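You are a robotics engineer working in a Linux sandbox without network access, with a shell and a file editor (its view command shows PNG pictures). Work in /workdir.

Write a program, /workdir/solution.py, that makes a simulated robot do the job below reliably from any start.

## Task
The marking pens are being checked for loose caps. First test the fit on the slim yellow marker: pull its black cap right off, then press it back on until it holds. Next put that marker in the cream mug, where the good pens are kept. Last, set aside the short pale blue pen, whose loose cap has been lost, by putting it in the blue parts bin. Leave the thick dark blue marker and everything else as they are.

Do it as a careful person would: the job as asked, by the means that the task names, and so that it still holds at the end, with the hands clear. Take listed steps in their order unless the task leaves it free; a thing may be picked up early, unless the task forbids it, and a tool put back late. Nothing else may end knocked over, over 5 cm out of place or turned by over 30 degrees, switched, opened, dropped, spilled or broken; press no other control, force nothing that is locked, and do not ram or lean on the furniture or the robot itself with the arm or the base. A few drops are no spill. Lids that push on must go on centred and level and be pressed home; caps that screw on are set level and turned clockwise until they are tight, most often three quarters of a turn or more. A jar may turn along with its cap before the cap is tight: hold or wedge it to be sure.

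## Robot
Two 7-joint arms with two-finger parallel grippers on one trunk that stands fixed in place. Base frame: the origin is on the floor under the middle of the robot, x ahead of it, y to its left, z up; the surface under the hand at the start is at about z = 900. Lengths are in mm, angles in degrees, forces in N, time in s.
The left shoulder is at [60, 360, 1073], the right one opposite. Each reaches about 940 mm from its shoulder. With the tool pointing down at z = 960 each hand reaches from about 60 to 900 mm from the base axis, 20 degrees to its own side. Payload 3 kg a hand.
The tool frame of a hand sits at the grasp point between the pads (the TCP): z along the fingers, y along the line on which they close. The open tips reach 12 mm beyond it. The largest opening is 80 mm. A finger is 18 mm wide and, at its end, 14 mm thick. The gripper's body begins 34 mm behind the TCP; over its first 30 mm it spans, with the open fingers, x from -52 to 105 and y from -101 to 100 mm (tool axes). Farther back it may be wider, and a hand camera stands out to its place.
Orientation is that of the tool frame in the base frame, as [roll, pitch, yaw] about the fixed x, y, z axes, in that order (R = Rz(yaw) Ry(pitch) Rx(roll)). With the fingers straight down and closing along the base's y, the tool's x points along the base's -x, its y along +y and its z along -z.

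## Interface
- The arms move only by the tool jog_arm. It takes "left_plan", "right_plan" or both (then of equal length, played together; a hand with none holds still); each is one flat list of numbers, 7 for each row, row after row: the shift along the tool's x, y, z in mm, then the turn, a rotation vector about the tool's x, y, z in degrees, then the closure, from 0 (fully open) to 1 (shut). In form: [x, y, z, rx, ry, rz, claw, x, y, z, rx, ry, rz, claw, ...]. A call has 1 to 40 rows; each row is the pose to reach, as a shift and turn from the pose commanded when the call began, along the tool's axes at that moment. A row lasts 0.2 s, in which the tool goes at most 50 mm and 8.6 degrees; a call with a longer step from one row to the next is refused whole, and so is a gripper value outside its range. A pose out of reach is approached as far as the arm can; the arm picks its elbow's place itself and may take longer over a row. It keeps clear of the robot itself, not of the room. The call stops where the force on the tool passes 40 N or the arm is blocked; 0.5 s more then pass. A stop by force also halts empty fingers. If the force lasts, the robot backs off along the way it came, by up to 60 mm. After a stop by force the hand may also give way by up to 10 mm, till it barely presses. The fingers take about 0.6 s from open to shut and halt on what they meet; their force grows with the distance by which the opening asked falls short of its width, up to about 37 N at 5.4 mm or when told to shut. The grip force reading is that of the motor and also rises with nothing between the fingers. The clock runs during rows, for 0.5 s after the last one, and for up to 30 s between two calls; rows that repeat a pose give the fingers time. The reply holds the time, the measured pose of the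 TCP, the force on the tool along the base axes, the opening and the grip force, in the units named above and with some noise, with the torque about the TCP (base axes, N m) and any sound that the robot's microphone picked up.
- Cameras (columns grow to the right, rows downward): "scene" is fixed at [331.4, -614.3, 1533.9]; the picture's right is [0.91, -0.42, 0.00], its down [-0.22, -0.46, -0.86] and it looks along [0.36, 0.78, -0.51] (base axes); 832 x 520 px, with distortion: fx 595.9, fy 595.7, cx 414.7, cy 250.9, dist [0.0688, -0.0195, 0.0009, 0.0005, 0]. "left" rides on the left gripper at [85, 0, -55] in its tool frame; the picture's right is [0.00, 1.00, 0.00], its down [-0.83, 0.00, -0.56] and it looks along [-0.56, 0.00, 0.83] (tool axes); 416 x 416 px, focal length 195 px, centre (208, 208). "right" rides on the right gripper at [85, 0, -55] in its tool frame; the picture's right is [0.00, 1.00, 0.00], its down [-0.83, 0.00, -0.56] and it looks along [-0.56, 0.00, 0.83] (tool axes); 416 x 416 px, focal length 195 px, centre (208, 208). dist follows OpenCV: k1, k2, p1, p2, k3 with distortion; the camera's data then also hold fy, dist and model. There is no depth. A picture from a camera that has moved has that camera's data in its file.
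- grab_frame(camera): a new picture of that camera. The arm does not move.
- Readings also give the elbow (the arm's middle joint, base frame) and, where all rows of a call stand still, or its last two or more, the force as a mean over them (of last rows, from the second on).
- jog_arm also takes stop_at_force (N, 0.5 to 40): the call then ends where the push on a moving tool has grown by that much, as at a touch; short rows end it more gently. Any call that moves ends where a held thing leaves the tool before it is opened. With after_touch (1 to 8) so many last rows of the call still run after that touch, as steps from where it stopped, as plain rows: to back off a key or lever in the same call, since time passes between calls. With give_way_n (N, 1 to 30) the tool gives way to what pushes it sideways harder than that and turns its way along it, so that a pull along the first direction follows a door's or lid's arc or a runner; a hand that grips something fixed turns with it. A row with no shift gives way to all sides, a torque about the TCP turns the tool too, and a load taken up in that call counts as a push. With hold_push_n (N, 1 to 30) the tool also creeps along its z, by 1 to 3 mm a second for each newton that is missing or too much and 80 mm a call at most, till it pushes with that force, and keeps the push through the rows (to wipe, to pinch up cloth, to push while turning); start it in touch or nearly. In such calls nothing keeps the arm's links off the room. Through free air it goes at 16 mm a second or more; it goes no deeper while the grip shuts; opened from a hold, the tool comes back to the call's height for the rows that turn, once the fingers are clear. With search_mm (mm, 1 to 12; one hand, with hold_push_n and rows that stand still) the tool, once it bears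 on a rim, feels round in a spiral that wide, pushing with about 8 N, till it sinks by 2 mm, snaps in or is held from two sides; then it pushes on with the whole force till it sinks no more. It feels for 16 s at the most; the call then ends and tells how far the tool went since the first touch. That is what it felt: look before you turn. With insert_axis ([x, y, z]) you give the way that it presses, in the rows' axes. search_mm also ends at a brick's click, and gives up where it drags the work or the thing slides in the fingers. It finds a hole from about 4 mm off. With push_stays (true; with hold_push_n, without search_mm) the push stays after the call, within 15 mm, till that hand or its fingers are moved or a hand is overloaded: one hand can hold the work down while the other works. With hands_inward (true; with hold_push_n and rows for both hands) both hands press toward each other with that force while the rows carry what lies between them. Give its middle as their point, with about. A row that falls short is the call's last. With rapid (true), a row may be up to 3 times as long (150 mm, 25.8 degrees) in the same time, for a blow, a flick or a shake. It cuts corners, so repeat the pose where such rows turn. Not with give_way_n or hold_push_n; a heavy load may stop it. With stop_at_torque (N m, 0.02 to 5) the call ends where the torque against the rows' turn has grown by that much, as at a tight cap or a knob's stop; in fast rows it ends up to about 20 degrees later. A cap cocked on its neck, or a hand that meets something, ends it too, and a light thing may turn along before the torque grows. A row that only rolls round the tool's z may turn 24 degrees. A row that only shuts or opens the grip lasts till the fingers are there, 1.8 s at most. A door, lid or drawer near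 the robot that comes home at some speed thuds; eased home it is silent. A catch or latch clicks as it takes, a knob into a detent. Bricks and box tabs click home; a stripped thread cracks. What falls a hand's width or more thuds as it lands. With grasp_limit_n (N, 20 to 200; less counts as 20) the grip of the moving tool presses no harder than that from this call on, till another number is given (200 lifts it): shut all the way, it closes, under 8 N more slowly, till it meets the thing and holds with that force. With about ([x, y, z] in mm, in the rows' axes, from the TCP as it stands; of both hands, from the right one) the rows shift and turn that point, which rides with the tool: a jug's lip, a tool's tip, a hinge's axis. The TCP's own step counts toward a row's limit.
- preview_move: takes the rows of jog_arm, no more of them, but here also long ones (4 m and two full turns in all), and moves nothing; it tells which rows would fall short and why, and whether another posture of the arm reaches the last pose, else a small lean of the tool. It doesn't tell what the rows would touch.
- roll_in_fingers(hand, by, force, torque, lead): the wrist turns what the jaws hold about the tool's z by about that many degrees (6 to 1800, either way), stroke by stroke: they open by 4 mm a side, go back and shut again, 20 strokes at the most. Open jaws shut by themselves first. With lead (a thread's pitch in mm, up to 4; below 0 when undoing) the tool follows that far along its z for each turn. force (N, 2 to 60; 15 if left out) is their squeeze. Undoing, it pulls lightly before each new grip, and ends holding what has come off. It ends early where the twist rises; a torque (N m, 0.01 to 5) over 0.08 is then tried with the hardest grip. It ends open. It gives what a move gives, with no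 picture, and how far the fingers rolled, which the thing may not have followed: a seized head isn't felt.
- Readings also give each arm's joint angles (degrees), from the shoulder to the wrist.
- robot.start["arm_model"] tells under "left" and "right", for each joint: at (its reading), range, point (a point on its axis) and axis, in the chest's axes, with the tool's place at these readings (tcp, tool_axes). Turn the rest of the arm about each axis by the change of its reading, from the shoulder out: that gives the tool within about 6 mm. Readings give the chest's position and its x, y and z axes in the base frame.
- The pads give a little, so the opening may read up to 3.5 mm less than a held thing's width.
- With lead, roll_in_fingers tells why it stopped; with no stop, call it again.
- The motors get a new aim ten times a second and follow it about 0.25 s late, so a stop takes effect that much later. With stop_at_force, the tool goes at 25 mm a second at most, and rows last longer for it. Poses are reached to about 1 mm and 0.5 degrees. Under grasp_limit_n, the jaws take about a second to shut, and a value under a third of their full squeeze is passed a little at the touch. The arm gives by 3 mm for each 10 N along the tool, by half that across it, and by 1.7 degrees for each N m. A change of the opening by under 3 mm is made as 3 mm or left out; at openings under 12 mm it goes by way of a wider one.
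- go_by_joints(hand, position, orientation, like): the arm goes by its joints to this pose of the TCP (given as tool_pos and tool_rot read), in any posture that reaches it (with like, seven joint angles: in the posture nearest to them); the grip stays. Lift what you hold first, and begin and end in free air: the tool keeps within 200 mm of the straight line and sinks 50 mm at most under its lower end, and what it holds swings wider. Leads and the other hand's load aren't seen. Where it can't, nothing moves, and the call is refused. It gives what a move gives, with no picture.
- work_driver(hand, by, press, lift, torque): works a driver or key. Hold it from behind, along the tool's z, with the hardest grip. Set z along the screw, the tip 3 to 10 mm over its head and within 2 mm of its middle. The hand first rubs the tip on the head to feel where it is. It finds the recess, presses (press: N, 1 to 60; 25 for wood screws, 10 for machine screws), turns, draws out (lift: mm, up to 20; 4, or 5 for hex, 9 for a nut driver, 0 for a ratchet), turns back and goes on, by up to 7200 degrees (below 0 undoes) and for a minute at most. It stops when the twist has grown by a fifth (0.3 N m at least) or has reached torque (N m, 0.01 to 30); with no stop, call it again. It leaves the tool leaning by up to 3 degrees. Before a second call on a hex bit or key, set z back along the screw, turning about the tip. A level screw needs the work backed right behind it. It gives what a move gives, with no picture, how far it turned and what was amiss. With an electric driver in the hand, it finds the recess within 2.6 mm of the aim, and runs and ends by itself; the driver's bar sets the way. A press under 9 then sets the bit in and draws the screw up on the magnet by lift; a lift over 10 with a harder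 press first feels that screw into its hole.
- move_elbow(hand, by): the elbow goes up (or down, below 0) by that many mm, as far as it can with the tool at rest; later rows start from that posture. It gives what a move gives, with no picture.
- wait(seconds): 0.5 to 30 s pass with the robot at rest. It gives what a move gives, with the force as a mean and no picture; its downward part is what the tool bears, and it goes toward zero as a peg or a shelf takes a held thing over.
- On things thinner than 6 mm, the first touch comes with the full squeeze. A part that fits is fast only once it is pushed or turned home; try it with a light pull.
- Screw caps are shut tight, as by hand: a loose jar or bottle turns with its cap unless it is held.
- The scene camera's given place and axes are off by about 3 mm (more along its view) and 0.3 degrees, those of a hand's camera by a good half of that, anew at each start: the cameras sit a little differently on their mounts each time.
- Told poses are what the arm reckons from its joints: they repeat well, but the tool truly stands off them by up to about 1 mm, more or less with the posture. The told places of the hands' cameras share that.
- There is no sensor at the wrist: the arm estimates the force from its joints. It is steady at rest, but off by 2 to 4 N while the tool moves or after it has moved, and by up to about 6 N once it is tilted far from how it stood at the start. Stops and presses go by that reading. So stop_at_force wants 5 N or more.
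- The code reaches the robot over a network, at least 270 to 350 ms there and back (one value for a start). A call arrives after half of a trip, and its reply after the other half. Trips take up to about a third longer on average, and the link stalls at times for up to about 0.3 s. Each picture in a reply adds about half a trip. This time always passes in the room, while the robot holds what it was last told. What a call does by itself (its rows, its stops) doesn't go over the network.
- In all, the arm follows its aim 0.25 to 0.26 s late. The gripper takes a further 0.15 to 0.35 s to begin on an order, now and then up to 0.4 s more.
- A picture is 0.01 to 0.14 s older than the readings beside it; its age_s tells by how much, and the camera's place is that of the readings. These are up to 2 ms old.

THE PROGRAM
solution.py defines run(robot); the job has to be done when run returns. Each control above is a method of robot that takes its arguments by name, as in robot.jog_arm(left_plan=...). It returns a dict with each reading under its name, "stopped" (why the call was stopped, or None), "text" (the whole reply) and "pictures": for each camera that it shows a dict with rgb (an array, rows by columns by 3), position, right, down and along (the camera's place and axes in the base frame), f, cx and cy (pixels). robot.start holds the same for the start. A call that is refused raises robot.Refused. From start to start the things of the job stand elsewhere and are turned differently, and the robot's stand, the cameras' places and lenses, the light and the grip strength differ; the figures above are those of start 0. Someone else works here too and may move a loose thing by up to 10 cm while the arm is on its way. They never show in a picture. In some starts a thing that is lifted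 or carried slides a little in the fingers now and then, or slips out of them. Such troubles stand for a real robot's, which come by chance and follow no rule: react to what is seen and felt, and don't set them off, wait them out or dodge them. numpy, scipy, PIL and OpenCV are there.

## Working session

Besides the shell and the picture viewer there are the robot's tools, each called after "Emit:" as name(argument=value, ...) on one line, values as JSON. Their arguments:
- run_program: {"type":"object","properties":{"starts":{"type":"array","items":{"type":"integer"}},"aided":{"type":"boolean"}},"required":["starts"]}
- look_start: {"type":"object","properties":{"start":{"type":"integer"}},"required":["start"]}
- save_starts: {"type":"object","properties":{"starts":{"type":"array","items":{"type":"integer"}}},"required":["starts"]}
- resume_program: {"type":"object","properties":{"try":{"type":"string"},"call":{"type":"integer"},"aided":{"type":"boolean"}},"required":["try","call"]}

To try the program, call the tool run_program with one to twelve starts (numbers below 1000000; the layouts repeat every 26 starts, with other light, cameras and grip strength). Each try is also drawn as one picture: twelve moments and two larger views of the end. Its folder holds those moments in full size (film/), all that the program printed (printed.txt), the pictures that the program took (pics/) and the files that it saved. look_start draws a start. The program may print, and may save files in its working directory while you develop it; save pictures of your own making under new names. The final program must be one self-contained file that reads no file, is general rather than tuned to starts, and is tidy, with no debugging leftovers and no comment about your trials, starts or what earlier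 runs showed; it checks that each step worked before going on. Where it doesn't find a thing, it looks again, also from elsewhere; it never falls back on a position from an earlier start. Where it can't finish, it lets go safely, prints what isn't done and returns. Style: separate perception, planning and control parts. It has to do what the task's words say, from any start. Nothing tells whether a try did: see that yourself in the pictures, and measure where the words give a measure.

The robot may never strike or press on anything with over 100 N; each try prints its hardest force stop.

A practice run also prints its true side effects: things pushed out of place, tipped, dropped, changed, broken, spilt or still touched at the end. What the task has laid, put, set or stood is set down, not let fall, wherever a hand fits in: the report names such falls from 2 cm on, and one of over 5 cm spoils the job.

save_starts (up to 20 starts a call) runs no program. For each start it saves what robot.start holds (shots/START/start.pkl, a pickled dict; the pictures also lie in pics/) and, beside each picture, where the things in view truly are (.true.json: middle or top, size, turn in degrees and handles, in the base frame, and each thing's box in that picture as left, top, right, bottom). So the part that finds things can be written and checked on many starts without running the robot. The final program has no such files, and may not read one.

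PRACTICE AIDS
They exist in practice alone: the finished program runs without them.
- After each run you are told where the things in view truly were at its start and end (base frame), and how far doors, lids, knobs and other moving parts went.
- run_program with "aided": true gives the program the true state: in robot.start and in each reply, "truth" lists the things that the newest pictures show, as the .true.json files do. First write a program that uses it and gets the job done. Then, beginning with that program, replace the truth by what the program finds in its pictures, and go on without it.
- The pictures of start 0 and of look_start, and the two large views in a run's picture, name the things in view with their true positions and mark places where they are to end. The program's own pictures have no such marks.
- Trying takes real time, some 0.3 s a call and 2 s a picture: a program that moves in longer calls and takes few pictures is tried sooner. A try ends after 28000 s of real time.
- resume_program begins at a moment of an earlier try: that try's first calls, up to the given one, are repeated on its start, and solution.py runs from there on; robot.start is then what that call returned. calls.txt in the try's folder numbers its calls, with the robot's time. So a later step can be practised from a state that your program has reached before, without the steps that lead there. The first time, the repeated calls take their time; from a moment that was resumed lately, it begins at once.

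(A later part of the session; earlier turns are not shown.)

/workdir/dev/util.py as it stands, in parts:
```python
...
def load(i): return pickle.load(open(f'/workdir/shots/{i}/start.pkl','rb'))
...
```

View /workdir/dev/z.png

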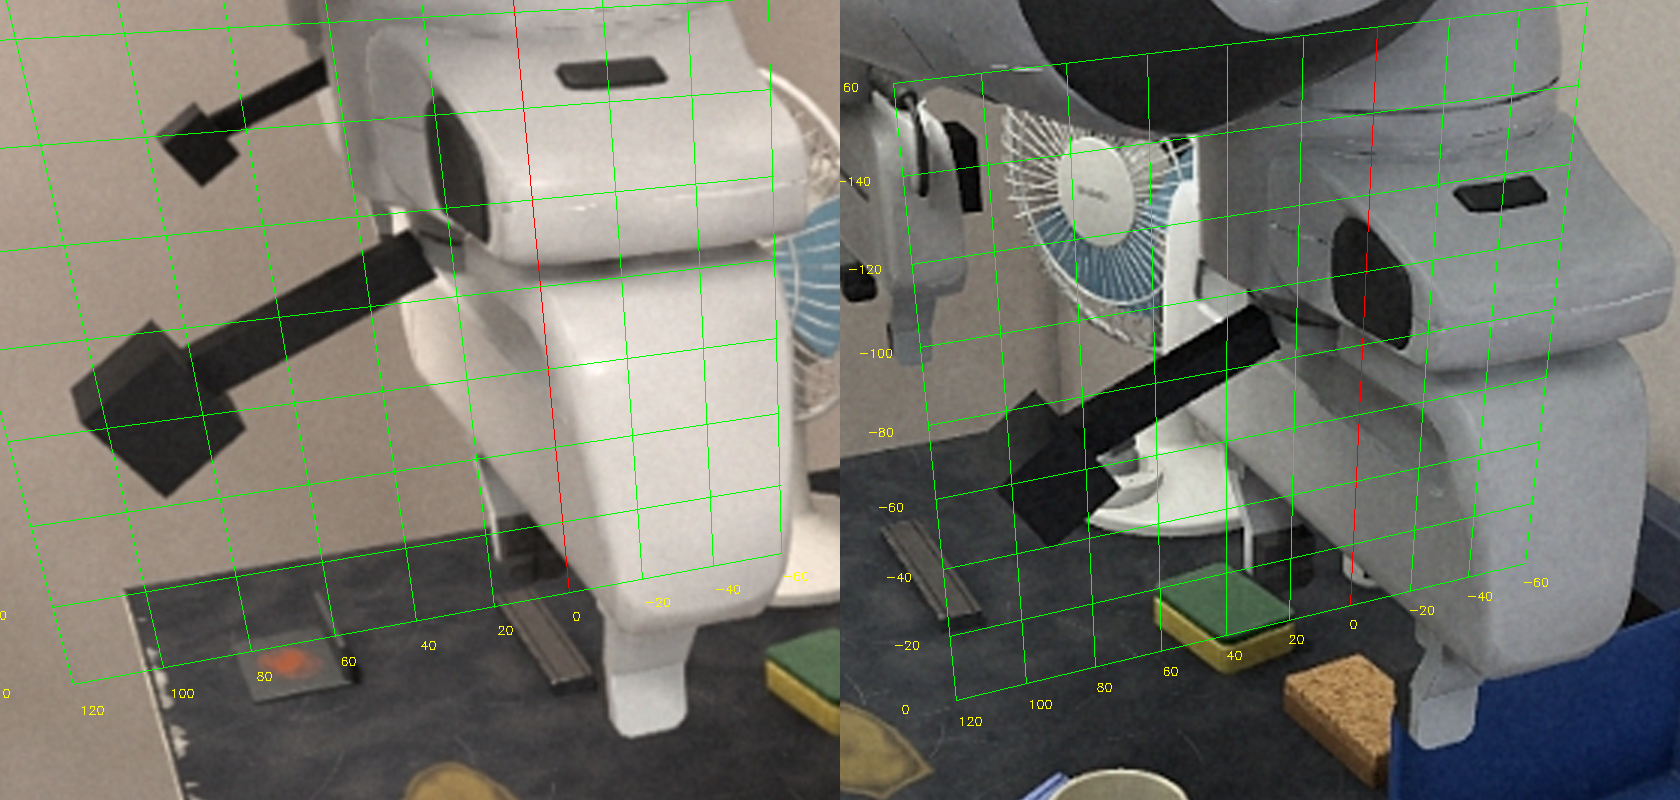

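```bash
cd /workdir; cat > dev/base.py <<'E'
import numpy as np, pickle
from scipy.spatial.transform import Rotation as Ro
def unit(v):
    v=np.asarray(v,float); return v/np.linalg.norm(v)
def frame(z,x):
    z=unit(z); x=np.asarray(x,float); x=unit(x-(x@z)*z); return np.c_[x,np.cross(z,x),z]
class Arms:
    def __init__(s,robot):
        s.r=robot; s.last=robot.start; s.claw={h:(0. if robot.start[h+'_grip_width']>70 else 1.) for h in('left','right')}; s.n=0
    def pose(s,h):
        return np.array(s.last[h+'_tool_pos']),Ro.from_euler('xyz',s.last[h+'_tool_rot'],degrees=True).as_matrix()
    def show(s,tag):
        l=s.last
        print(tag,'t',l['time_s'],'stop',l['stopped'])
        for h in('left','right'):
            p,R=s.pose(h)
            print('   ',h,l[h+'_tool_pos'],'Ftool',np.round(R.T@l[h+'_contact_force'],1),'T',np.round(R.T@l[h+'_ft_torque'],2),'w',l[h+'_grip_width'],l[h+'_finger_force'],'q',np.round(l[h+'_joint angles']))
        ex=[x for x in l['text'].split('\n') if not x.startswith(('left_','right_','chest','time_s'))]
        if ex: print('   ',ex)
    def jog(s,plans,**k):
        s.last=s.r.jog_arm(**{h+'_plan':[float(v) for r in rows for v in r] for h,rows in plans.items()},**k)
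        for h,rows in plans.items(): s.claw[h]=rows[-1][6]
        return s.last
    def move(s,goals,step=35,turn=7,**k):
        d={}
        n=2
        for h,(p,R) in goals.items():
            p0,R0=s.pose(h)
            d[h]=np.r_[R0.T@(np.asarray(p)-p0),Ro.from_matrix(R0.T@R).as_rotvec(degrees=True)]
            n=max(n,int(np.ceil(np.linalg.norm(d[h][:3])/step)),int(np.ceil(np.linalg.norm(d[h][3:])/turn)))
        return s.jog({h:[list(v*(i+1)/n)+[s.claw[h]] for i in range(n)] for h,v in d.items()},**k)
    def grip(s,h,c,**k):
        return s.jog({h:[[0]*6+[c]]*3},**k)
    def pic(s,c):
        r=s.r.grab_frame(camera=c); s.n+=1
        p=r['pictures'][c]
        pickle.dump({'pic':p,'truth':r.get('truth'),'state':{k:v for k,v in s.last.items() if k not in('pictures',)}},open(f'p{s.n:02d}_{c}.pkl','wb'))
        return r
E
cat > dev/e1.py <<'E'
def run(robot):
    A=Arms(robot)
    T={t['name']:t for t in robot.start['truth']} if isinstance(robot.start['truth'],list) else robot.start['truth']
    print(T['bullet marker'])
    c=np.array(T['bullet marker']['centre']); a=np.array([np.cos(np.radians(25)),np.sin(np.radians(25)),0])
    R=frame([0,0,-1],-a)
    g=c-a*18; g[2]=914
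    p0,R0=A.pose('right')
    r=robot.preview_move(right_plan=[-600,0,300,0,0,0,0]); print({k:v for k,v in r.items() if k!='pictures'})
    A.move({'right':(g+[0,0,130],R)}); A.show('above'); print(A.last.keys(),A.last['pictures'].keys())
    r=A.pic('right'); print(r.keys(), r['text'])
    A.grip('right',0.45)
    A.move({'right':(g+[0,0,30],R)},step=25); A.pic('right')
    A.move({'right':(g,R)},step=10,stop_at_force=10); A.show('down')
    A.grip('right',1); A.show('grip'); A.pic('right')
    A.move({'right':(g+[0,0,130],R)},step=25); A.show('up'); A.pic('right')
    s=np.sqrt(.5); m=np.array([0,s,s])
    H=np.array([480,-40,1080.])
    RR=frame([0,s,-s],-m); RL=frame(-m,[0,s,-s])
    cap=H+m*(18+38)+RR[:,2]*5.5
    A.move({'right':(H,RR),'left':(cap+m*120,RL)}); A.show('V'); A.pic('left'); A.pic('right'); A.pic('scene')
    A.grip('left',0.45)
    A.move({'left':(cap+m*40,RL)},step=20); A.show('pre'); A.pic('left')
    A.move({'left':(cap,RL)},step=10,stop_at_force=10); A.show('at'); A.pic('left');A.pic('scene')
    A.grip('left',1); A.show('grip'); A.pic('left');A.pic('right')
    for i in range(6):
        A.jog({'left':[[0,0,-2,0,0,0,1]]*3}); A.show('pull%d'%i)
    A.jog({'left':[[0,0,-11*(i+1),0,0,0,1] for i in range(3)]}); A.show('off'); A.pic('left');A.pic('right');A.pic('scene')
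    A.jog({'left':[[0,0,5*(i+1),0,0,0,1] for i in range(7)]},stop_at_force=10); A.show('on')
    for i in range(10):
        A.jog({'left':[[0,0,2,0,0,0,1]]*3}); A.show('push%d'%i)
        if abs((A.pose('left')[1].T@A.last['left_contact_force'])[2])>28: break
    A.pic('left');A.pic('right')
E
cat dev/base.py dev/e1.py > solution.py
```

```text
(no output)
```

Emit:
run_program(starts=[0], aided=true)

```text
start 0: the program ran to its end; ended at 59 s after 47 calls; force stops 0; side effects: marker lemon is still touched; marker lemon/cap is still touched; picture: runs/003_start0/film.png
truly, at the start (base frame, mm): bullet marker middle [660.0, 18.0, 908.0], turned -90.0 degrees; mug middle [715.0, 121.0, 947.0], turned 93.0 degrees; flux pen middle [582.0, -129.0, 910.0], turned -67.0 degrees; parts bin middle [900.0, 70.0, 962.0], turned -90.0 degrees; paint marker middle [567.0, 249.0, 912.0], turned -91.0 degrees; paint marker cap middle [605.0, 273.0, 912.0], turned -136.0 degrees
truly, at the end (base frame, mm): bullet marker middle [481.0, -30.0, 1088.0], turned 53.0 degrees; mug middle [715.0, 121.0, 947.0], turned 93.0 degrees; flux pen middle [582.0, -129.0, 910.0], turned -67.0 degrees; parts bin middle [900.0, 70.0, 962.0], turned -90.0 degrees; bullet marker cap middle [481.0, -3.0, 1111.0], turned 56.0 degrees; paint marker middle [567.0, 249.0, 912.0], turned -91.0 degrees; kitchen scale tare button middle [714.0, -235.0, 919.0], slid to -0.0 (shut 0.0, open 2.0); paint marker cap middle [605.0, 273.0, 912.0], turned -136.0 degrees; aluminium block middle [660.0, -340.0, 915.0], turned -90.0 degrees; kitchen scale middle [800.0, -180.0, 909.0], turned -90.0 degrees
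truly, parts that move: kitchen scale tare button slides from 0 (shut) to 2 (open) mm: -0 at the start, -0 to -0 on the way, -0 at the end
 t 49.0 stop None
    left [479.8, 5.3, 1117.4] Ftool [-1.2  0.6 -0.2] T [0.11 0.23 0.01] w 15.9 36.7 q [ 40. -10.  -6. 132.  55.  45. -93.]
    right [480.3, -40.8, 1080.5] Ftool [ 0.8 -0.6  0. ] T [ 0.   -0.44 -0.28] w 16.2 36.9 q [   9.  -11.   19.  136.   62.   49. -103.]
    ["left joints allow a turn about the tool's z of: [110.0, -210.0]"]
push4 t 50.4 stop None
    left [480.4, 4.3, 1116.8] Ftool [-2.3  0.2 -2.3] T [0.13 0.4  0.01] w 15.9 36.4 q [ 40. -10.  -6. 132.  55.  45. -93.]
    right [480.4, -41.2, 1080.4] Ftool [ 2.6 -0.7 -0.1] T [-0.03 -0.43 -0.29] w 16.2 37.0 q [   9.  -11.   19.  136.   62.   49. -103.]
    ["left joints allow a turn about the tool's z of: [110.0, -210.0]"]
push5 t 51.9 stop None
    left [480.4, 3.2, 1116.1] Ftool [-1.   1.  -5.1] T [0.2  0.33 0.01] w 15.9 37.0 q [ 40. -10.  -6. 132.  55.  45. -93.]
    right [480.6, -42.0, 1079.8] Ftool [ 5.2 -0.6 -0.2] T [ 0.01 -0.42 -0.33] w 16.2 36.8 q [   9.  -11.   19.  136.   62.   49. -103.]
    ["left joints allow a turn about the tool's z of: [110.0, -210.0]"]
push6 t 53.3 stop None
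    left [480.9, 2.5, 1115.5] Ftool [-1.6  0.3 -5.2] T [ 0.16  0.31 -0.  ] w 15.9 37.4 q [ 40. -10.  -6. 132.  55.  45. -94.]
    right [480.6, -42.7, 1078.9] Ftool [ 6.4 -1.6 -0.1] T [-0.06 -0.44 -0.25] w 16.2 37.0 q [   9.  -11.   19.  137.   63.   49. -104.]
    ["left joints allow a turn about the tool's z of: [110.0, -210.0]"]
push7 t 54.7 stop None
    left [481.0, 2.1, 1115.3] Ftool [-0.9  0.3 -7.5] T [ 0.04  0.18 -0.01] w 15.9 36.9 q [ 40. -10.  -6. 132.  55.  45. -94.]
    right [480.8, -42.9, 1078.7] Ftool [ 9.1 -0.1 -0.3] T [ 0.02 -0.46 -0.3 ] w 16.2 37.1 q [   9.  -11.   19.  137.   63.   49. -104.]
    ["left joints allow a turn about the tool's z of: [110.0, -210.0]"]
push8 t 56.1 stop None
    left [481.1, 1.0, 1113.9] Ftool [-0.7 -1.6 -9.7] T [-0.07  0.17  0.04] w 15.9 37.5 q [ 40. -10.  -6. 132.  55.  44. -94.]
    right [481.1, -43.4, 1078.0] Ftool [10.5 -0.6 -0.1] T [ 0.07 -0.35 -0.28] w 16.2 36.4 q [   9.  -11.   19.  137.   63.   49. -103.]
    ["left joints allow a turn about the tool's z of: [110.0, -210.0]", 'heard: snap']
push9 t 57.5 stop None
    left [481.4, 0.5, 1113.4] Ftool [ -0.4  -1.  -11.6] T [0.   0.13 0.04] w 15.9 36.8 q [ 40. -10.  -6. 132.  56.  44. -94.]
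    right [481.3, -43.9, 1077.5] Ftool [12.2 -1.   0.4] T [ 0.06 -0.3  -0.28] w 16.2 37.3 q [   9.  -11.   19.  137.   63.   49. -103.]
    ["left joints allow a turn about the tool's z of: [110.0, -210.0]"]
```

```bash
cd /workdir; ls runs/003_start0 runs/003_start0/pics | head -80 | tr '\n' ' '; grep -v "joints allow.*\]\"\]$" runs/003_start0/printed.txt | sed 's/ q \[.*//' | cut -c1-900 | head -64
```

```text
runs/003_start0: calls.txt film film.png p01_right.pkl p02_right.pkl p03_right.pkl p04_right.pkl p05_left.pkl p06_right.pkl p07_scene.pkl p08_left.pkl p09_left.pkl p10_scene.pkl p11_left.pkl p12_right.pkl p13_left.pkl p14_right.pkl p15_scene.pkl p16_left.pkl p17_right.pkl pics printed.txt solution.py  runs/003_start0/pics: 000_left.json 000_left.png 000_right.json 000_right.png 000_scene.json 000_scene.png 003_right.json 003_right.png 007_right.json 007_right.png 011_right.json 011_right.png 013_right.json 013_right.png 016_left.json 016_left.png 017_right.json 017_right.png 018_scene.json 018_scene.png 021_left.json 021_left.png 024_left.json 024_left.png 025_scene.json 025_scene.png 027_left.json 027_left.png 028_right.json 028_right.png 038_left.json 038_left.png 039_right.json 039_right.png 040_scene.json 040_scene.png 055_left.json 055_left.png 056_right.json 056_right.png {'name': 'bullet marker', 'centre': [660.0, 18.0, 908.0], 'size': [17.0, 19.0, 87.0], 'yaw': -90.0, 'tilt': 90, 'foot_top_z': [900.0, 917.0]}
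{'stopped': None, 'text': 'right hand would fall short: row 1 (row 1: the arm is stretched; short by 282.0 mm and 0.0 degrees; no clear posture reaches the last pose from here)', 'right hand would fall short': 'row 1 (row 1: the arm is stretched; short by 282.0 mm and 0.0 degrees; no clear posture reaches the last pose from here)', 'truth': [{'name': 'bullet marker', 'centre': [660.0, 18.0, 908.0], 'size': [17.0, 19.0, 87.0], 'yaw': -90.0, 'tilt': 90, 'foot_top_z': [900.0, 917.0]}, {'name': 'mug', 'centre': [715.0, 121.0, 947.0], 'size': [116.0, 78.0, 95.0], 'yaw': 93.0, 'tilt': 0, 'foot_top_z': [900.0, 995.0], 'handles': [[713.0, 174.0, 955.0]]}, {'name': 'flux pen', 'centre': [582.0, -129.0, 910.0], 'size': [21.0, 24.0, 77.0], 'yaw': -67.0, 'tilt': 90, 'foot_top_z': [900.0, 921.0]}, {'name': 'parts bin', 'centre': [900.0, 70.0, 962.0], 'size': [150.0, 235.0, 125.0], 'yaw': -90.0, 'tilt
above t 3.4 stop None
    left [509.0, 283.7, 1288.0] Ftool [-1.2 -1.1 -0.1] T [-0.12  0.08  0.03] w 79.9 0.1
    right [643.4, 10.8, 1044.5] Ftool [ 0.4  1.  -0.6] T [ 0.06 -0.44  0.17] w 79.9 0.1
dict_keys(['stopped', 'text', 'time_s', 'left_tool_pos', 'left_tool_rot', 'left_contact_force', 'left_ft_torque', 'left_grip_width', 'left_finger_force', 'left_joint angles', 'left_elbow', 'right_tool_pos', 'right_tool_rot', 'right_contact_force', 'right_ft_torque', 'right_grip_width', 'right_finger_force', 'right_joint angles', 'right_elbow', "right joints allow a turn about the tool's z of", 'chest position', 'chest axes', 'truth', 'pictures']) dict_keys([])
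dict_keys(['stopped', 'text', 'taken', 'truth', 'pictures']) taken
down t 9.8 stop None
    left [509.2, 283.8, 1287.9] Ftool [-0.8 -0.7 -1.2] T [-0.08  0.04  0.06] w 79.9 0.1
    right [644.3, 10.2, 913.8] Ftool [-0.3 -0.6 -2.1] T [ 0.04 -0.26  0.06] w 44.0 0.0
grip t 11.6 stop None
    left [509.3, 283.7, 1287.9] Ftool [-1.1 -0.6 -0.8] T [-0.07  0.06  0.06] w 79.9 0.2
    right [644.0, 10.0, 913.2] Ftool [-0.6 -1.1 -1.1] T [ 0.   -0.22  0.07] w 17.8 37.2
up t 14.0 stop None
    left [509.4, 283.8, 1287.8] Ftool [-2.1  0.4 -0.8] T [0.06 0.22 0.07] w 79.9 0.0
    right [643.3, 11.2, 1043.8] Ftool [-1.1  1.1  0.3] T [ 0.15 -0.01  0.34] w 17.8 37.4
V t 18.4 stop None
    left [479.3, 88.6, 1200.7] Ftool [-0.6  0.8  1. ] T [ 0.18  0.18 -0.02] w 79.9 0.0
    right [480.5, -41.3, 1080.5] Ftool [ 0.5 -0.7 -1.6] T [ 0.04 -0.53 -0.35] w 16.5 37.1
pre t 23.4 stop None
    left [480.0, 31.4, 1143.8] Ftool [-1.4 -0.7 -1. ] T [0.   0.06 0.01] w 44.0 0.0
    right [480.5, -41.0, 1080.7] Ftool [ 0.2 -0.9 -1.6] T [ 0.02 -0.48 -0.34] w 16.5 37.3
at t 26.3 stop None
    left [480.1, 3.5, 1116.1] Ftool [-1.4 -0.9 -1.1] T [-0.01  0.2   0.06] w 44.0 0.0
    right [480.5, -41.0, 1080.7] Ftool [ 0.2 -0.8 -1.5] T [ 0.05 -0.48 -0.35] w 16.5 37.5
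grip t 29.0 stop None
    left [480.2, 3.6, 1116.2] Ftool [-1.4 -0.4 -1. ] T [0.01 0.18 0.08] w 15.9 37.1
    right [480.6, -41.0, 1080.6] Ftool [ 0.2 -0.8 -1.5] T [ 0.01 -0.47 -0.38] w 16.5 36.9
pull0 t 31.4 stop None
    left [479.6, 4.2, 1116.9] Ftool [-2.1  0.7  2.8] T [0.03 0.24 0.07] w 15.9 36.7
    right [479.7, -40.2, 1080.8] Ftool [-2.2  0.4 -0.9] T [ 0.07 -0.49 -0.31] w 16.5 37.0
pull1 t 32.8 stop None
    left [479.5, 5.2, 1117.4] Ftool [-3.   1.   5.1] T [0.01 0.28 0.11] w 15.9 37.1
    right [479.5, -39.3, 1081.3] Ftool [-4.1  0.5 -0.3] T [ 0.09 -0.54 -0.3 ] w 16.5 37.3
pull2 t 34.2 stop None
    left [479.5, 5.8, 1118.1] Ftool [-2.9  1.4  7.3] T [0.   0.21 0.13] w 15.9 36.4
    right [479.5, -38.6, 1082.2] Ftool [-6.2  0.7  0.4] T [ 0.08 -0.62 -0.25] w 16.5 37.0
pull3 t 35.6 stop None
    left [479.2, 6.3, 1118.4] Ftool [-1.9  2.4 10.8] T [0.01 0.16 0.09] w 15.9 37.9
    right [479.3, -38.2, 1082.8] Ftool [-8.   1.4  0.2] T [ 0.12 -0.6  -0.27] w 16.5 36.8
pull4 t 37.0 stop None
    left [480.3, 10.6, 1122.9] Ftool [-0.3 -1.6  0.9] T [-0.06  0.13  0.01] w 15.9 36.9
    right [480.4, -40.9, 1080.6] Ftool [ 0.8 -0.2 -0.2] T [ 0.11 -0.5  -0.25] w 16.2 36.7
    ["left joints allow a turn about the tool's z of: [120.0, -210.0]", 'heard: pop']
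pull5 t 38.5 stop None
    left [479.8, 12.4, 1124.4] Ftool [-0.8 -1.9  1.3] T [-0.15  0.2  -0.01] w 15.9 36.8
    right [480.4, -41.0, 1080.6] Ftool [ 0.9  0.1 -0.4] T [ 0.12 -0.51 -0.28] w 16.2 36.7
off t 39.9 stop None
    left [479.5, 35.8, 1148.0] Ftool [-1.  -1.8  0.3] T [-0.09  0.2   0.03] w 15.9 37.2
    right [480.3, -40.8, 1080.6] Ftool [ 0.6 -0.2 -0.3] T [ 0.11 -0.44 -0.27] w 16.2 37.0
on t 43.4 stop None
    left [480.1, 10.7, 1123.7] Ftool [ 0.6  0.4 -0.1] T [ 0.18  0.09 -0.16] w 15.9 36.9
    right [480.4, -41.0, 1080.7] Ftool [ 0.7 -0.3 -0.7] T [ 0.04 -0.45 -0.29] w 16.2 37.0
push0 t 44.8 stop None
    left [480.5, 9.6, 1121.6] Ftool [-1.6  0.4 -0. ] T [ 0.14  0.37 -0.09] w 15.9 36.9
    right [480.4, -40.9, 1080.6] Ftool [ 0.7 -0.7 -0.3] T [ 0.04 -0.45 -0.24] w 16.2 36.9
push1 t 46.2 stop None
    left [479.6, 7.8, 1120.2] Ftool [-0.3  0.5  1.6] T [ 0.07  0.22 -0.09] w 15.9 36.9
    right [480.3, -40.8, 1080.6] Ftool [ 0.6 -0.3 -0.1] T [ 0.03 -0.45 -0.27] w 16.2 37.1
push2 t 47.6 stop None
    left [480.2, 6.4, 1119.4] Ftool [-0.8 -0.2  0.8] T [ 0.06  0.24 -0.02] w 15.9 37.2
    right [480.4, -40.9, 1080.6] Ftool [ 0.8 -0.9 -0.2] T [ 0.   -0.44 -0.28] w 16.2 36.8
push3 t 49.0 stop None
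    left [479.8, 5.3, 1117.4] Ftool [-1.2  0.6 -0.2] T [0.11 0.23 0.01] w 15.9 36.7
```

```bash
cd /workdir; cat > dev/mont.py <<'E'
import sys,cv2,numpy as np,glob
# mont.py rundir ncols names...
d=sys.argv[1];n=int(sys.argv[2])
names=sys.argv[3:]
fs=[f'{d}/pics/{x}.png' for x in names] if names else [f for f in sorted(glob.glob(d+'/pics/*.png')) if 'scene' not in f and '/000' not in f]
ims=[]
for f in fs:
    im=cv2.imread(f)
    if im.shape[0]!=416: im=cv2.resize(im,(666,416))[:,125:541]
    im=im.copy();cv2.putText(im,f.split('/')[-1][:-4],(4,410),0,.5,(0,255,255));ims.append(im)
while len(ims)%n: ims.append(ims[0]*0)
cv2.imwrite('/workdir/dev/z.png',np.vstack([np.hstack(ims[i:i+n]) for i in range(0,len(ims),n)]))
E
python3 dev/mont.py runs/003_start0 4 003_right 007_right 013_right 016_left 017_right 021_left 027_left 038_left 039_right 055_left 056_right 040_scene
```

```text
(no output)
```

View /workdir/dev/z.png

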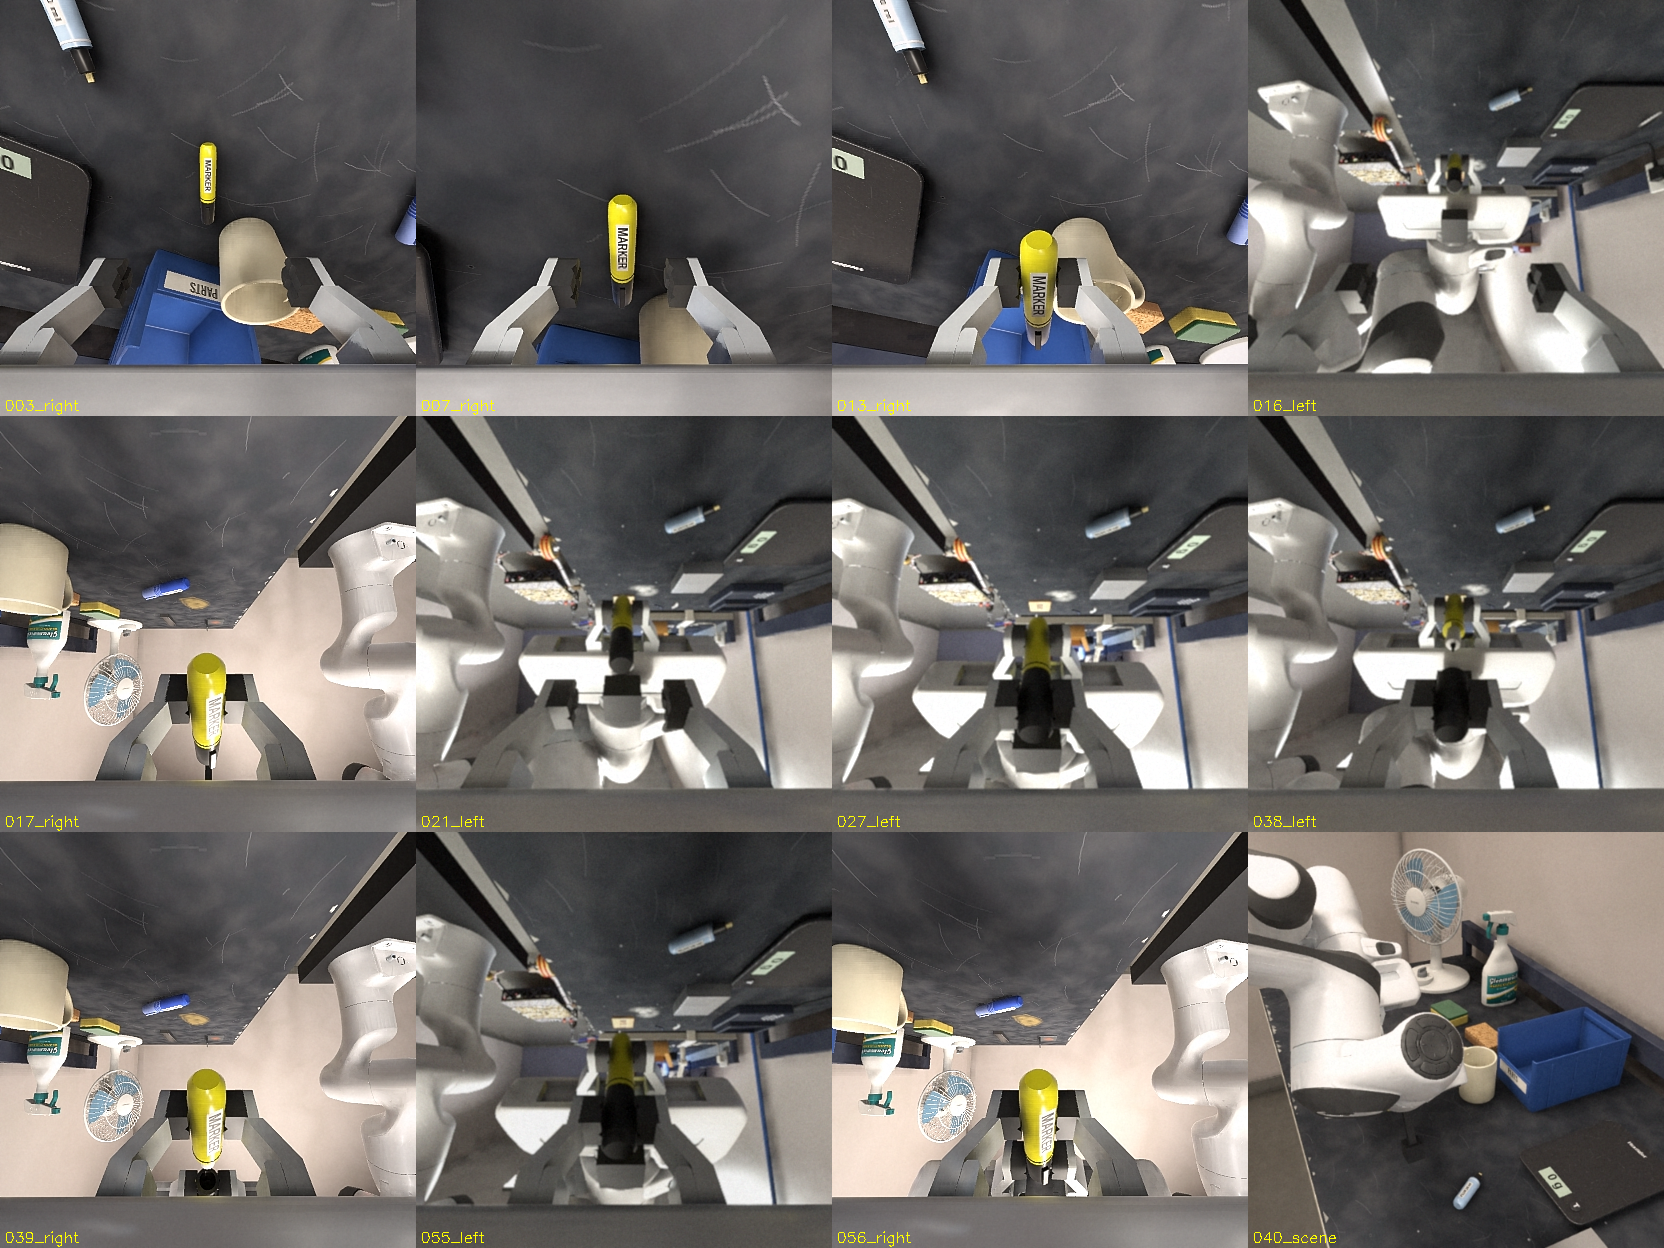

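```bash
cd /workdir; tail -4 runs/003_start0/calls.txt; cat > dev/e2.py <<'E'
def run(robot):
    A=Arms(robot); A.last=robot.wait(seconds=0.5); A.show('start')
    A.jog({'left':[[0,0,-7,0,0,0,1]]*3}); A.show('relax')
    A.grip('right',0.45); A.show('rel')
    p,R=A.pose('right'); pl,RL=A.pose('left')
    A.move({'right':(p-R[:,2]*60+R[:,0]*20,R)}); A.pic('right');A.pic('left')
    a=np.array([np.cos(np.radians(23)),np.sin(np.radians(23)),0])
    g=np.array([582,-129,913.])-a*8
    RP=frame([0,0,-1],-a)
    RM=frame([0,0,-1],[-1,1,0])
    A.move({'right':(g+[0,-40,150],RP),'left':(np.array([640,160,1130.]),RM)}); A.show('x');A.pic('left');A.pic('scene')
    A.move({'left':(np.array([715,103,1100.]),RM)}); A.pic('left')
    A.move({'left':(np.array([715,103,1005.]),RM)},step=20); A.show('in'); A.pic('left')
    A.move({'left':(np.array([715,103,975.]),RM)},step=3,stop_at_force=6); A.show('touch'); A.pic('left')
    A.grip('left',0.6); A.pic('left')
    A.move({'left':(np.array([715,103,1100.]),RM)},step=20); A.pic('left')
    A.move({'left':(np.array([500,300,1200.]),RM),'right':(g+[0,0,100],RP)}); A.pic('right')
    A.move({'right':(g,RP)},step=20); A.grip('right',1); A.show('pen'); A.pic('right')
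    A.move({'right':(g+[0,0,200],RP)}); A.pic('right')
    d=unit([780,400,0]); th=np.radians(35)
    RB=frame(d*np.sin(th)+np.array([0,0,-np.cos(th)]),d)
    RB=frame(d*np.sin(th)+np.array([0,0,-np.cos(th)]),np.cross([0,0,1],d))
    A.move({'right':(np.array([650,-100,1150.]),RB)}); A.show('mid')
    A.move({'right':(np.array([850,60,1150.]),RB)}); A.show('over'); A.pic('right')
    A.move({'right':(np.array([850,60,1080.]),RB)},step=10,stop_at_force=8); A.show('low'); A.pic('scene')
    A.grip('right',0.4); A.show('drop'); A.pic('right')
    A.move({'right':(np.array([750,0,1200.]),RB)}); A.pic('right')
E
cat dev/base.py dev/e2.py > solution.py
```

```text
44 56.1 s jog_arm
45 57.5 s jog_arm
46 57.8 s grab_frame
47 58.4 s grab_frame
```

Emit:
resume_program(try="003_start0", call=45, aided=true)

```text
start 0: the program ran to its end; ended at 106 s after 35 calls; force stops 0; side effects: none; picture: runs/004_start0/film.png
truly, at the start (base frame, mm): bullet marker middle [660.0, 18.0, 908.0], turned -90.0 degrees; mug middle [715.0, 121.0, 947.0], turned 93.0 degrees; flux pen middle [582.0, -129.0, 910.0], turned -67.0 degrees; parts bin middle [900.0, 70.0, 962.0], turned -90.0 degrees; paint marker middle [567.0, 249.0, 912.0], turned -91.0 degrees; paint marker cap middle [605.0, 273.0, 912.0], turned -136.0 degrees
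truly, at the end (base frame, mm): bullet marker middle [720.0, 98.0, 951.0], turned 109.0 degrees; mug middle [715.0, 121.0, 947.0], turned 93.0 degrees; flux pen middle [638.0, -114.0, 910.0], turned -69.0 degrees; parts bin middle [900.0, 70.0, 962.0], turned -90.0 degrees; bullet marker cap middle [720.0, 98.0, 986.0], turned 111.0 degrees; paint marker middle [567.0, 249.0, 912.0], turned -91.0 degrees; paint marker cap middle [605.0, 273.0, 912.0], turned -136.0 degrees; kitchen scale middle [800.0, -180.0, 909.0], turned -90.0 degrees; kitchen scale tare button middle [714.0, -235.0, 919.0], slid to -0.0 (shut 0.0, open 2.0); sanding block middle [830.0, 270.0, 915.0], turned -85.0 degrees; sponge middle [800.0, 430.0, 916.0]; guide rail middle [630.0, 600.0, 907.0], turned -90.0 degrees
truly, parts that move: kitchen scale tare button slides from 0 (shut) to 2 (open) mm: -0 at the start, -0 to -0 on the way, -0 at the end; spray bottle trigger turns from 0 (shut) to 20 (open) degrees: -0 at the start, -0 to -0 on the way, -0 at the end
 row 7 (left hand): the force on the tool changed by as much as was asked; the commanded pose now lies on the row's line, as far along as the tool got
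    left [715.1, 102.5, 991.2] Ftool [-0.7  1.8 -1.9] T [0.11 0.25 0.03] w 15.9 36.9 q [ 28.  32.  -8.  85.   5.  63. -27.]
    right [574.5, -171.8, 1062.2] Ftool [-0.   0.3 -0.2] T [-0.12 -0.26  0.26] w 44.3 0.1 q [ -9.   1.  29. 119.  -0.  60.  -3.]
    ["left joints allow a turn about the tool's z of: [200.0, -160.0]", "stopped in row 7 (left hand): the force on the tool changed by as much as was asked; the commanded pose now lies on the row's line, as far along as the tool got"]
pen t 86.9 stop None
    left [499.4, 299.1, 1199.7] Ftool [-2.2 -0.5 -0.2] T [0.07 0.23 0.  ] w 31.9 0.0 q [ 22. -22. -12. 122.  -5.  79. -33.]
    right [574.1, -131.6, 913.7] Ftool [-1.2 -0.8 -1.7] T [-0.14 -0.26  0.1 ] w 0.0 28.2 q [ -4.  17.  28. 124. -12.  41.   9.]
    ["right joints allow a turn about the tool's z of: [120.0, -250.0]"]
mid t 93.6 stop None
    left [499.3, 299.1, 1199.7] Ftool [-0.6 -0.6 -0.4] T [0.01 0.02 0.07] w 31.9 0.0 q [ 22. -22. -12. 122.  -5.  79. -33.]
    right [649.5, -100.3, 1151.0] Ftool [-0.8  0.3 -1.4] T [-0.2   0.36  0.03] w 0.0 28.9 q [ -5.  -1.  29. 120.   6.  25.  82.]
    ["right joints allow a turn about the tool's z of: [30.0, -290.0]"]
over t 96.4 stop None
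    left [499.4, 299.1, 1199.7] Ftool [ 0.4  0.9 -1.1] T [0.11 0.01 0.07] w 31.9 0.0 q [ 22. -22. -12. 122.  -5.  79. -33.]
    right [840.4, 53.1, 1147.7] Ftool [ 0.3  0.9 -1.1] T [-0.21  0.22 -0.14] w 0.0 28.3 q [ 22.  60.  20.  27. -20.  59.  95.]
    ['right hand out of reach, approached as far as the arm can: row 8 (row 8: the arm is stretched; short by 13.0 mm and 0.0 degrees)', "right joints allow a turn about the tool's z of: [30.0, -300.0]"]
low t 100.4 stop None
    left [499.4, 299.1, 1199.7] Ftool [ 0.1  0.6 -0.4] T [0.09 0.05 0.09] w 31.9 0.1 q [ 22. -22. -12. 122.  -5.  79. -33.]
    right [849.8, 59.7, 1080.8] Ftool [-0.9  0.4 -0.3] T [-0.36  0.37  0.13] w 0.0 28.9 q [ 20.  60.  21.  39. -23.  49.  98.]
    ["right joints allow a turn about the tool's z of: [20.0, -310.0]"]
drop t 102.7 stop None
    left [499.4, 299.1, 1199.7] Ftool [ 0.4  0.9 -0.2] T [0.11 0.01 0.08] w 31.9 0.1 q [ 22. -22. -12. 122.  -5.  79. -33.]
    right [849.8, 59.5, 1080.7] Ftool [-0.8  0.4 -0.2] T [-0.36  0.36  0.1 ] w 48.3 0.1 q [ 20.  60.  21.  39. -23.  49.  98.]
    ["right joints allow a turn about the tool's z of: [20.0, -310.0]"]
```

```bash
cd /workdir; python3 - <<'E'
import pickle,glob
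for f in sorted(glob.glob('runs/004_start0/p*.pkl')):
    d=pickle.load(open(f,'rb'))
    print(f[-13:],d['state']['time_s'],d['state']['right_tool_pos'],[(t['name'],t['centre']) for t in d['truth'] if t['name'] in('flux pen','bullet marker')])
E
ls runs/004_start0/pics | grep png | tr '\n' ' '; python3 dev/mont.py runs/004_start0 4
```

```text
p01_right.pkl 63.3 [480.5, -97.7, 1109.2] [('bullet marker', [480.0, -29.0, 1088.0]), ('flux pen', [582.0, -129.0, 910.0])]
/p02_left.pkl 63.3 [480.5, -97.7, 1109.2] [('bullet marker', [480.0, -29.0, 1088.0]), ('flux pen', [582.0, -129.0, 910.0])]
/p03_left.pkl 67.6 [575.6, -172.2, 1061.5] [('bullet marker', [642.0, 158.0, 1090.0]), ('flux pen', [582.0, -129.0, 910.0])]
p04_scene.pkl 67.6 [575.6, -172.2, 1061.5] [('bullet marker', [642.0, 158.0, 1090.0]), ('flux pen', [582.0, -129.0, 910.0])]
/p05_left.pkl 69.9 [574.5, -171.9, 1062.2] [('bullet marker', [718.0, 100.0, 1060.0]), ('flux pen', [582.0, -129.0, 910.0])]
/p06_left.pkl 72.2 [574.5, -171.8, 1062.2] [('bullet marker', [717.0, 100.0, 965.0]), ('flux pen', [582.0, -129.0, 910.0])]
/p07_left.pkl 74.9 [574.5, -171.8, 1062.2] [('bullet marker', [718.0, 100.0, 951.0]), ('flux pen', [582.0, -129.0, 910.0])]
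/p08_left.pkl 77.2 [574.5, -171.8, 1062.2] [('bullet marker', [720.0, 98.0, 951.0]), ('flux pen', [582.0, -129.0, 910.0])]
/p09_left.pkl 79.6 [574.6, -171.8, 1062.1] [('bullet marker', [720.0, 98.0, 951.0]), ('flux pen', [582.0, -129.0, 910.0])]
p10_right.pkl 82.7 [575.2, -132.2, 1012.7] [('bullet marker', [720.0, 98.0, 951.0]), ('flux pen', [582.0, -129.0, 910.0])]
p11_right.pkl 86.9 [574.1, -131.6, 913.7] [('bullet marker', [720.0, 98.0, 951.0]), ('flux pen', [638.0, -114.0, 910.0])]
p12_right.pkl 89.3 [574.1, -131.9, 1112.3] [('bullet marker', [720.0, 98.0, 951.0]), ('flux pen', [638.0, -114.0, 910.0])]
p13_right.pkl 96.4 [840.4, 53.1, 1147.7] [('bullet marker', [720.0, 98.0, 951.0]), ('flux pen', [638.0, -114.0, 910.0])]
p14_scene.pkl 100.4 [849.8, 59.7, 1080.8] [('bullet marker', [720.0, 98.0, 951.0]), ('flux pen', [638.0, -114.0, 910.0])]
p15_right.pkl 102.7 [849.8, 59.5, 1080.7] [('bullet marker', [720.0, 98.0, 951.0]), ('flux pen', [638.0, -114.0, 910.0])]
p16_right.pkl 105.1 [749.8, 0.0, 1199.6] [('bullet marker', [720.0, 98.0, 951.0]), ('flux pen', [638.0, -114.0, 910.0])]
062_right.png 063_left.png 065_left.png 066_scene.png 068_left.png 070_left.png 073_left.png 075_left.png 077_left.png 080_right.png 084_right.png 086_right.png 090_right.png 093_scene.png 095_right.png 097_right.png 
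```

View /workdir/dev/z.png

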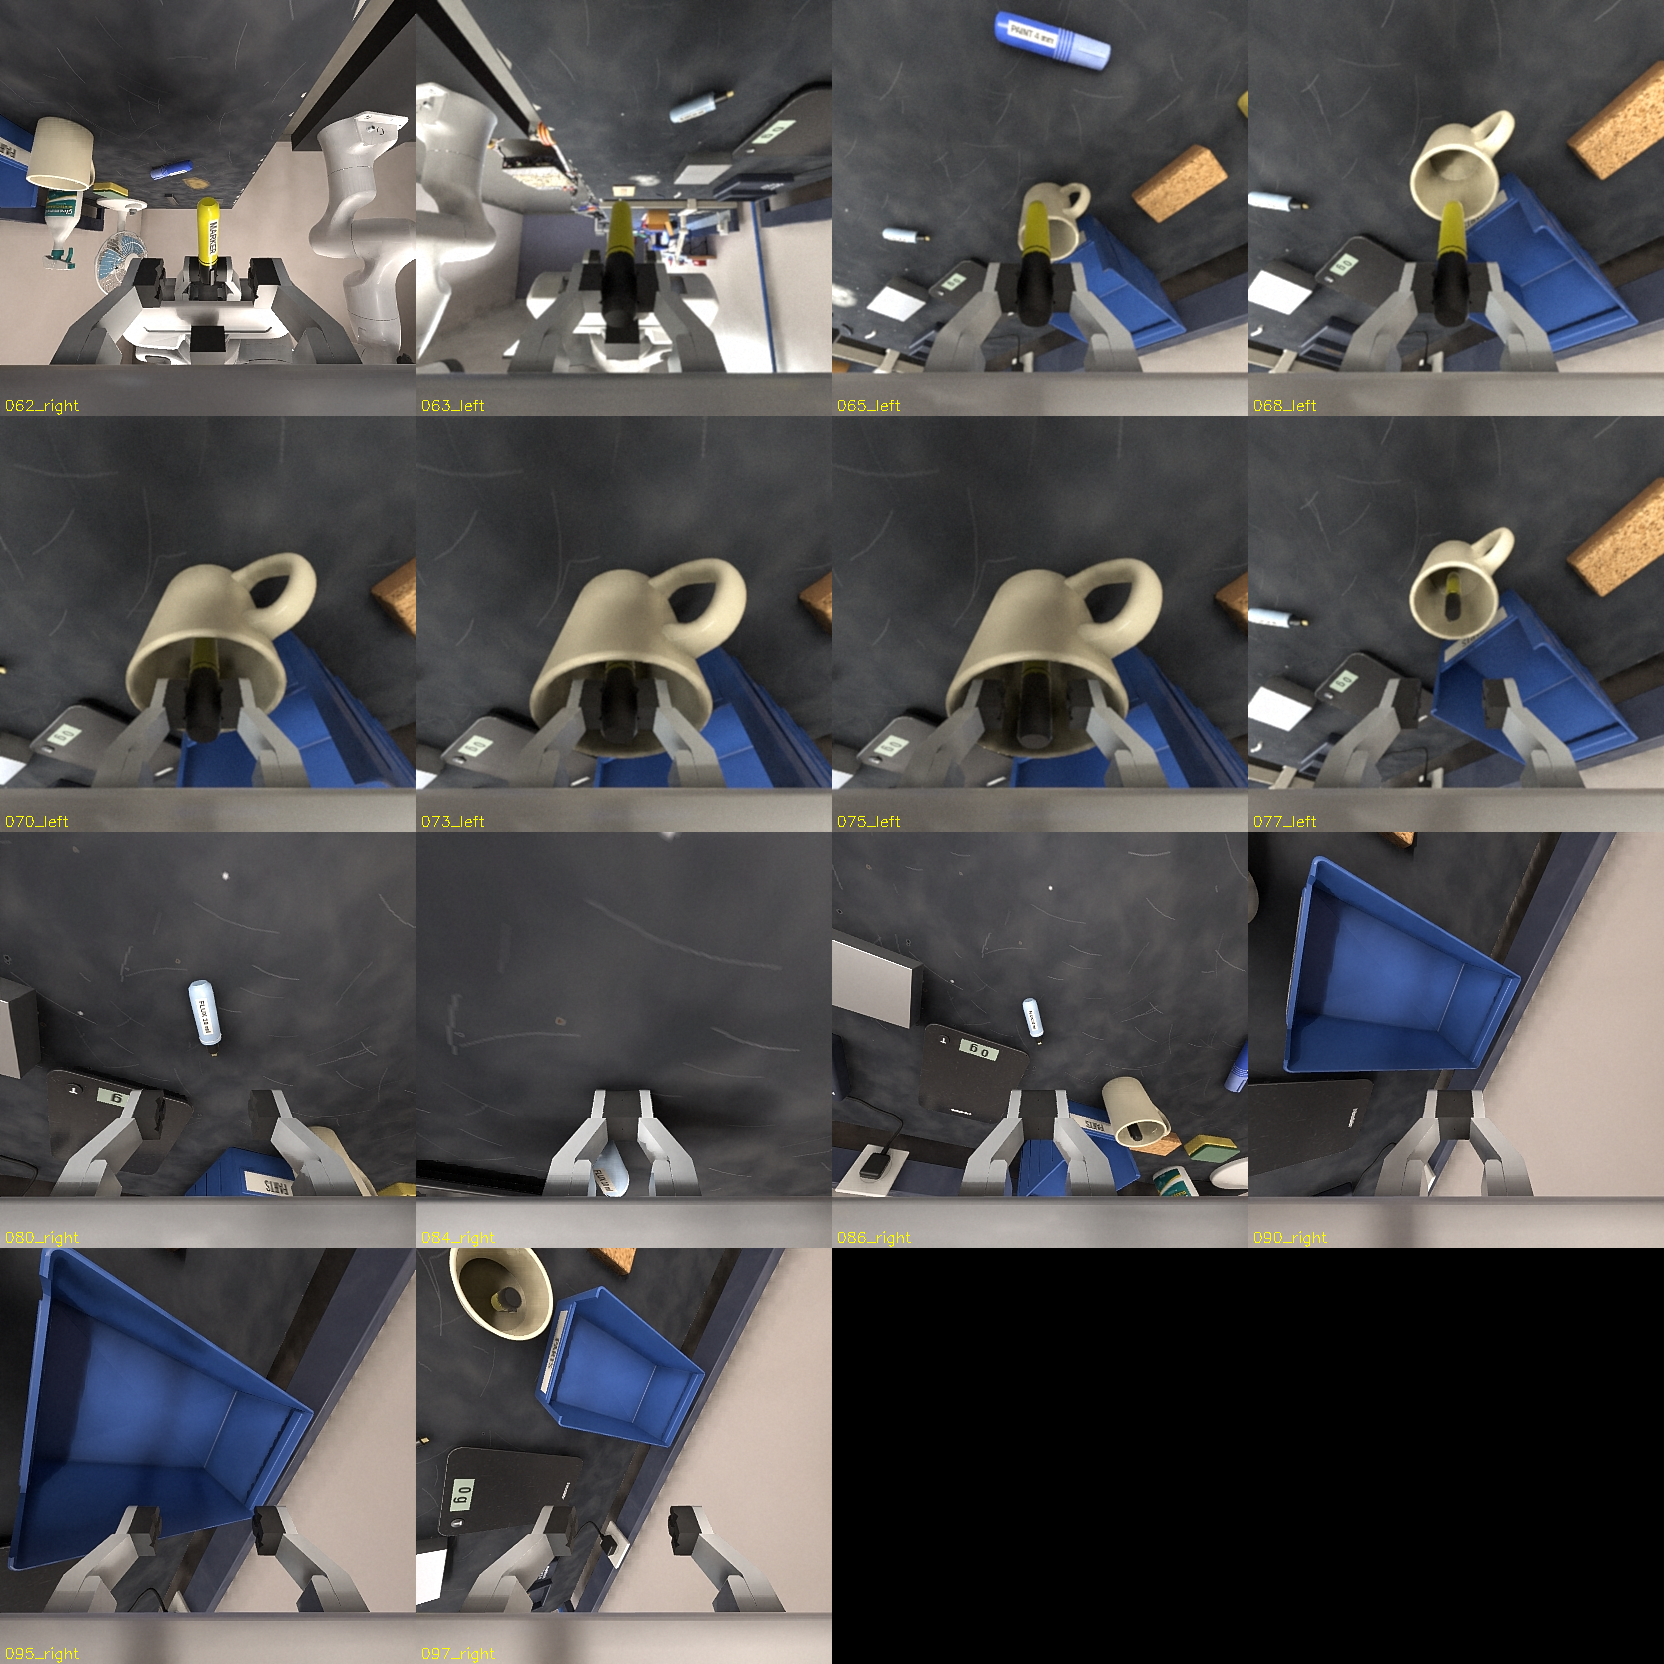

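```bash
cd /workdir; grep -n "" runs/004_start0/calls.txt | sed -n '66,72p'; cat > dev/e3.py <<'E'
def run(robot):
    A=Arms(robot); A.last=robot.wait(seconds=0.5)
    A.grip('right',0.4)
    a=np.array([np.cos(np.radians(29)),np.sin(np.radians(29)),0])
    g=np.array([638,-114,913.])-a*8
    RP=frame([0,0,-1],-a)
    A.move({'right':(g+[0,0,60],RP)}); A.pic('right')
    A.move({'right':(g,RP)},step=20); A.grip('right',1); A.show('pen'); A.pic('right')
    A.move({'right':(g+[0,0,200],RP)})
    d=unit([780,400,0]); th=np.radians(35)
    RB=frame(d*np.sin(th)+np.array([0,0,-np.cos(th)]),np.cross([0,0,1],d))
    A.move({'right':(np.array([650,-100,1150.]),RB)})
    A.move({'right':(np.array([830,60,1130.]),RB)})
    A.move({'right':(np.array([850,60,1080.]),RB)},step=10,stop_at_force=8); A.show('low')
    A.grip('right',0.4); A.show('drop'); A.pic('right')
    A.move({'right':(np.array([750,0,1200.]),RB)}); A.pic('right')
E
sed -i "s/for h in('left','right'):\n            p,R/&/; s/ex=\[x for x in l\['text'\].split('\\\\n') if not x.startswith((/&'left j','right j',/" dev/base.py
cat dev/base.py dev/e3.py > solution.py
```

```text
66:66 82.9 s grab_frame
67:67 84.9 s jog_arm
68:68 86.9 s jog_arm
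69:69 87.2 s grab_frame
70:70 89.3 s jog_arm
71:71 89.8 s grab_frame
72:72 93.6 s jog_arm
```

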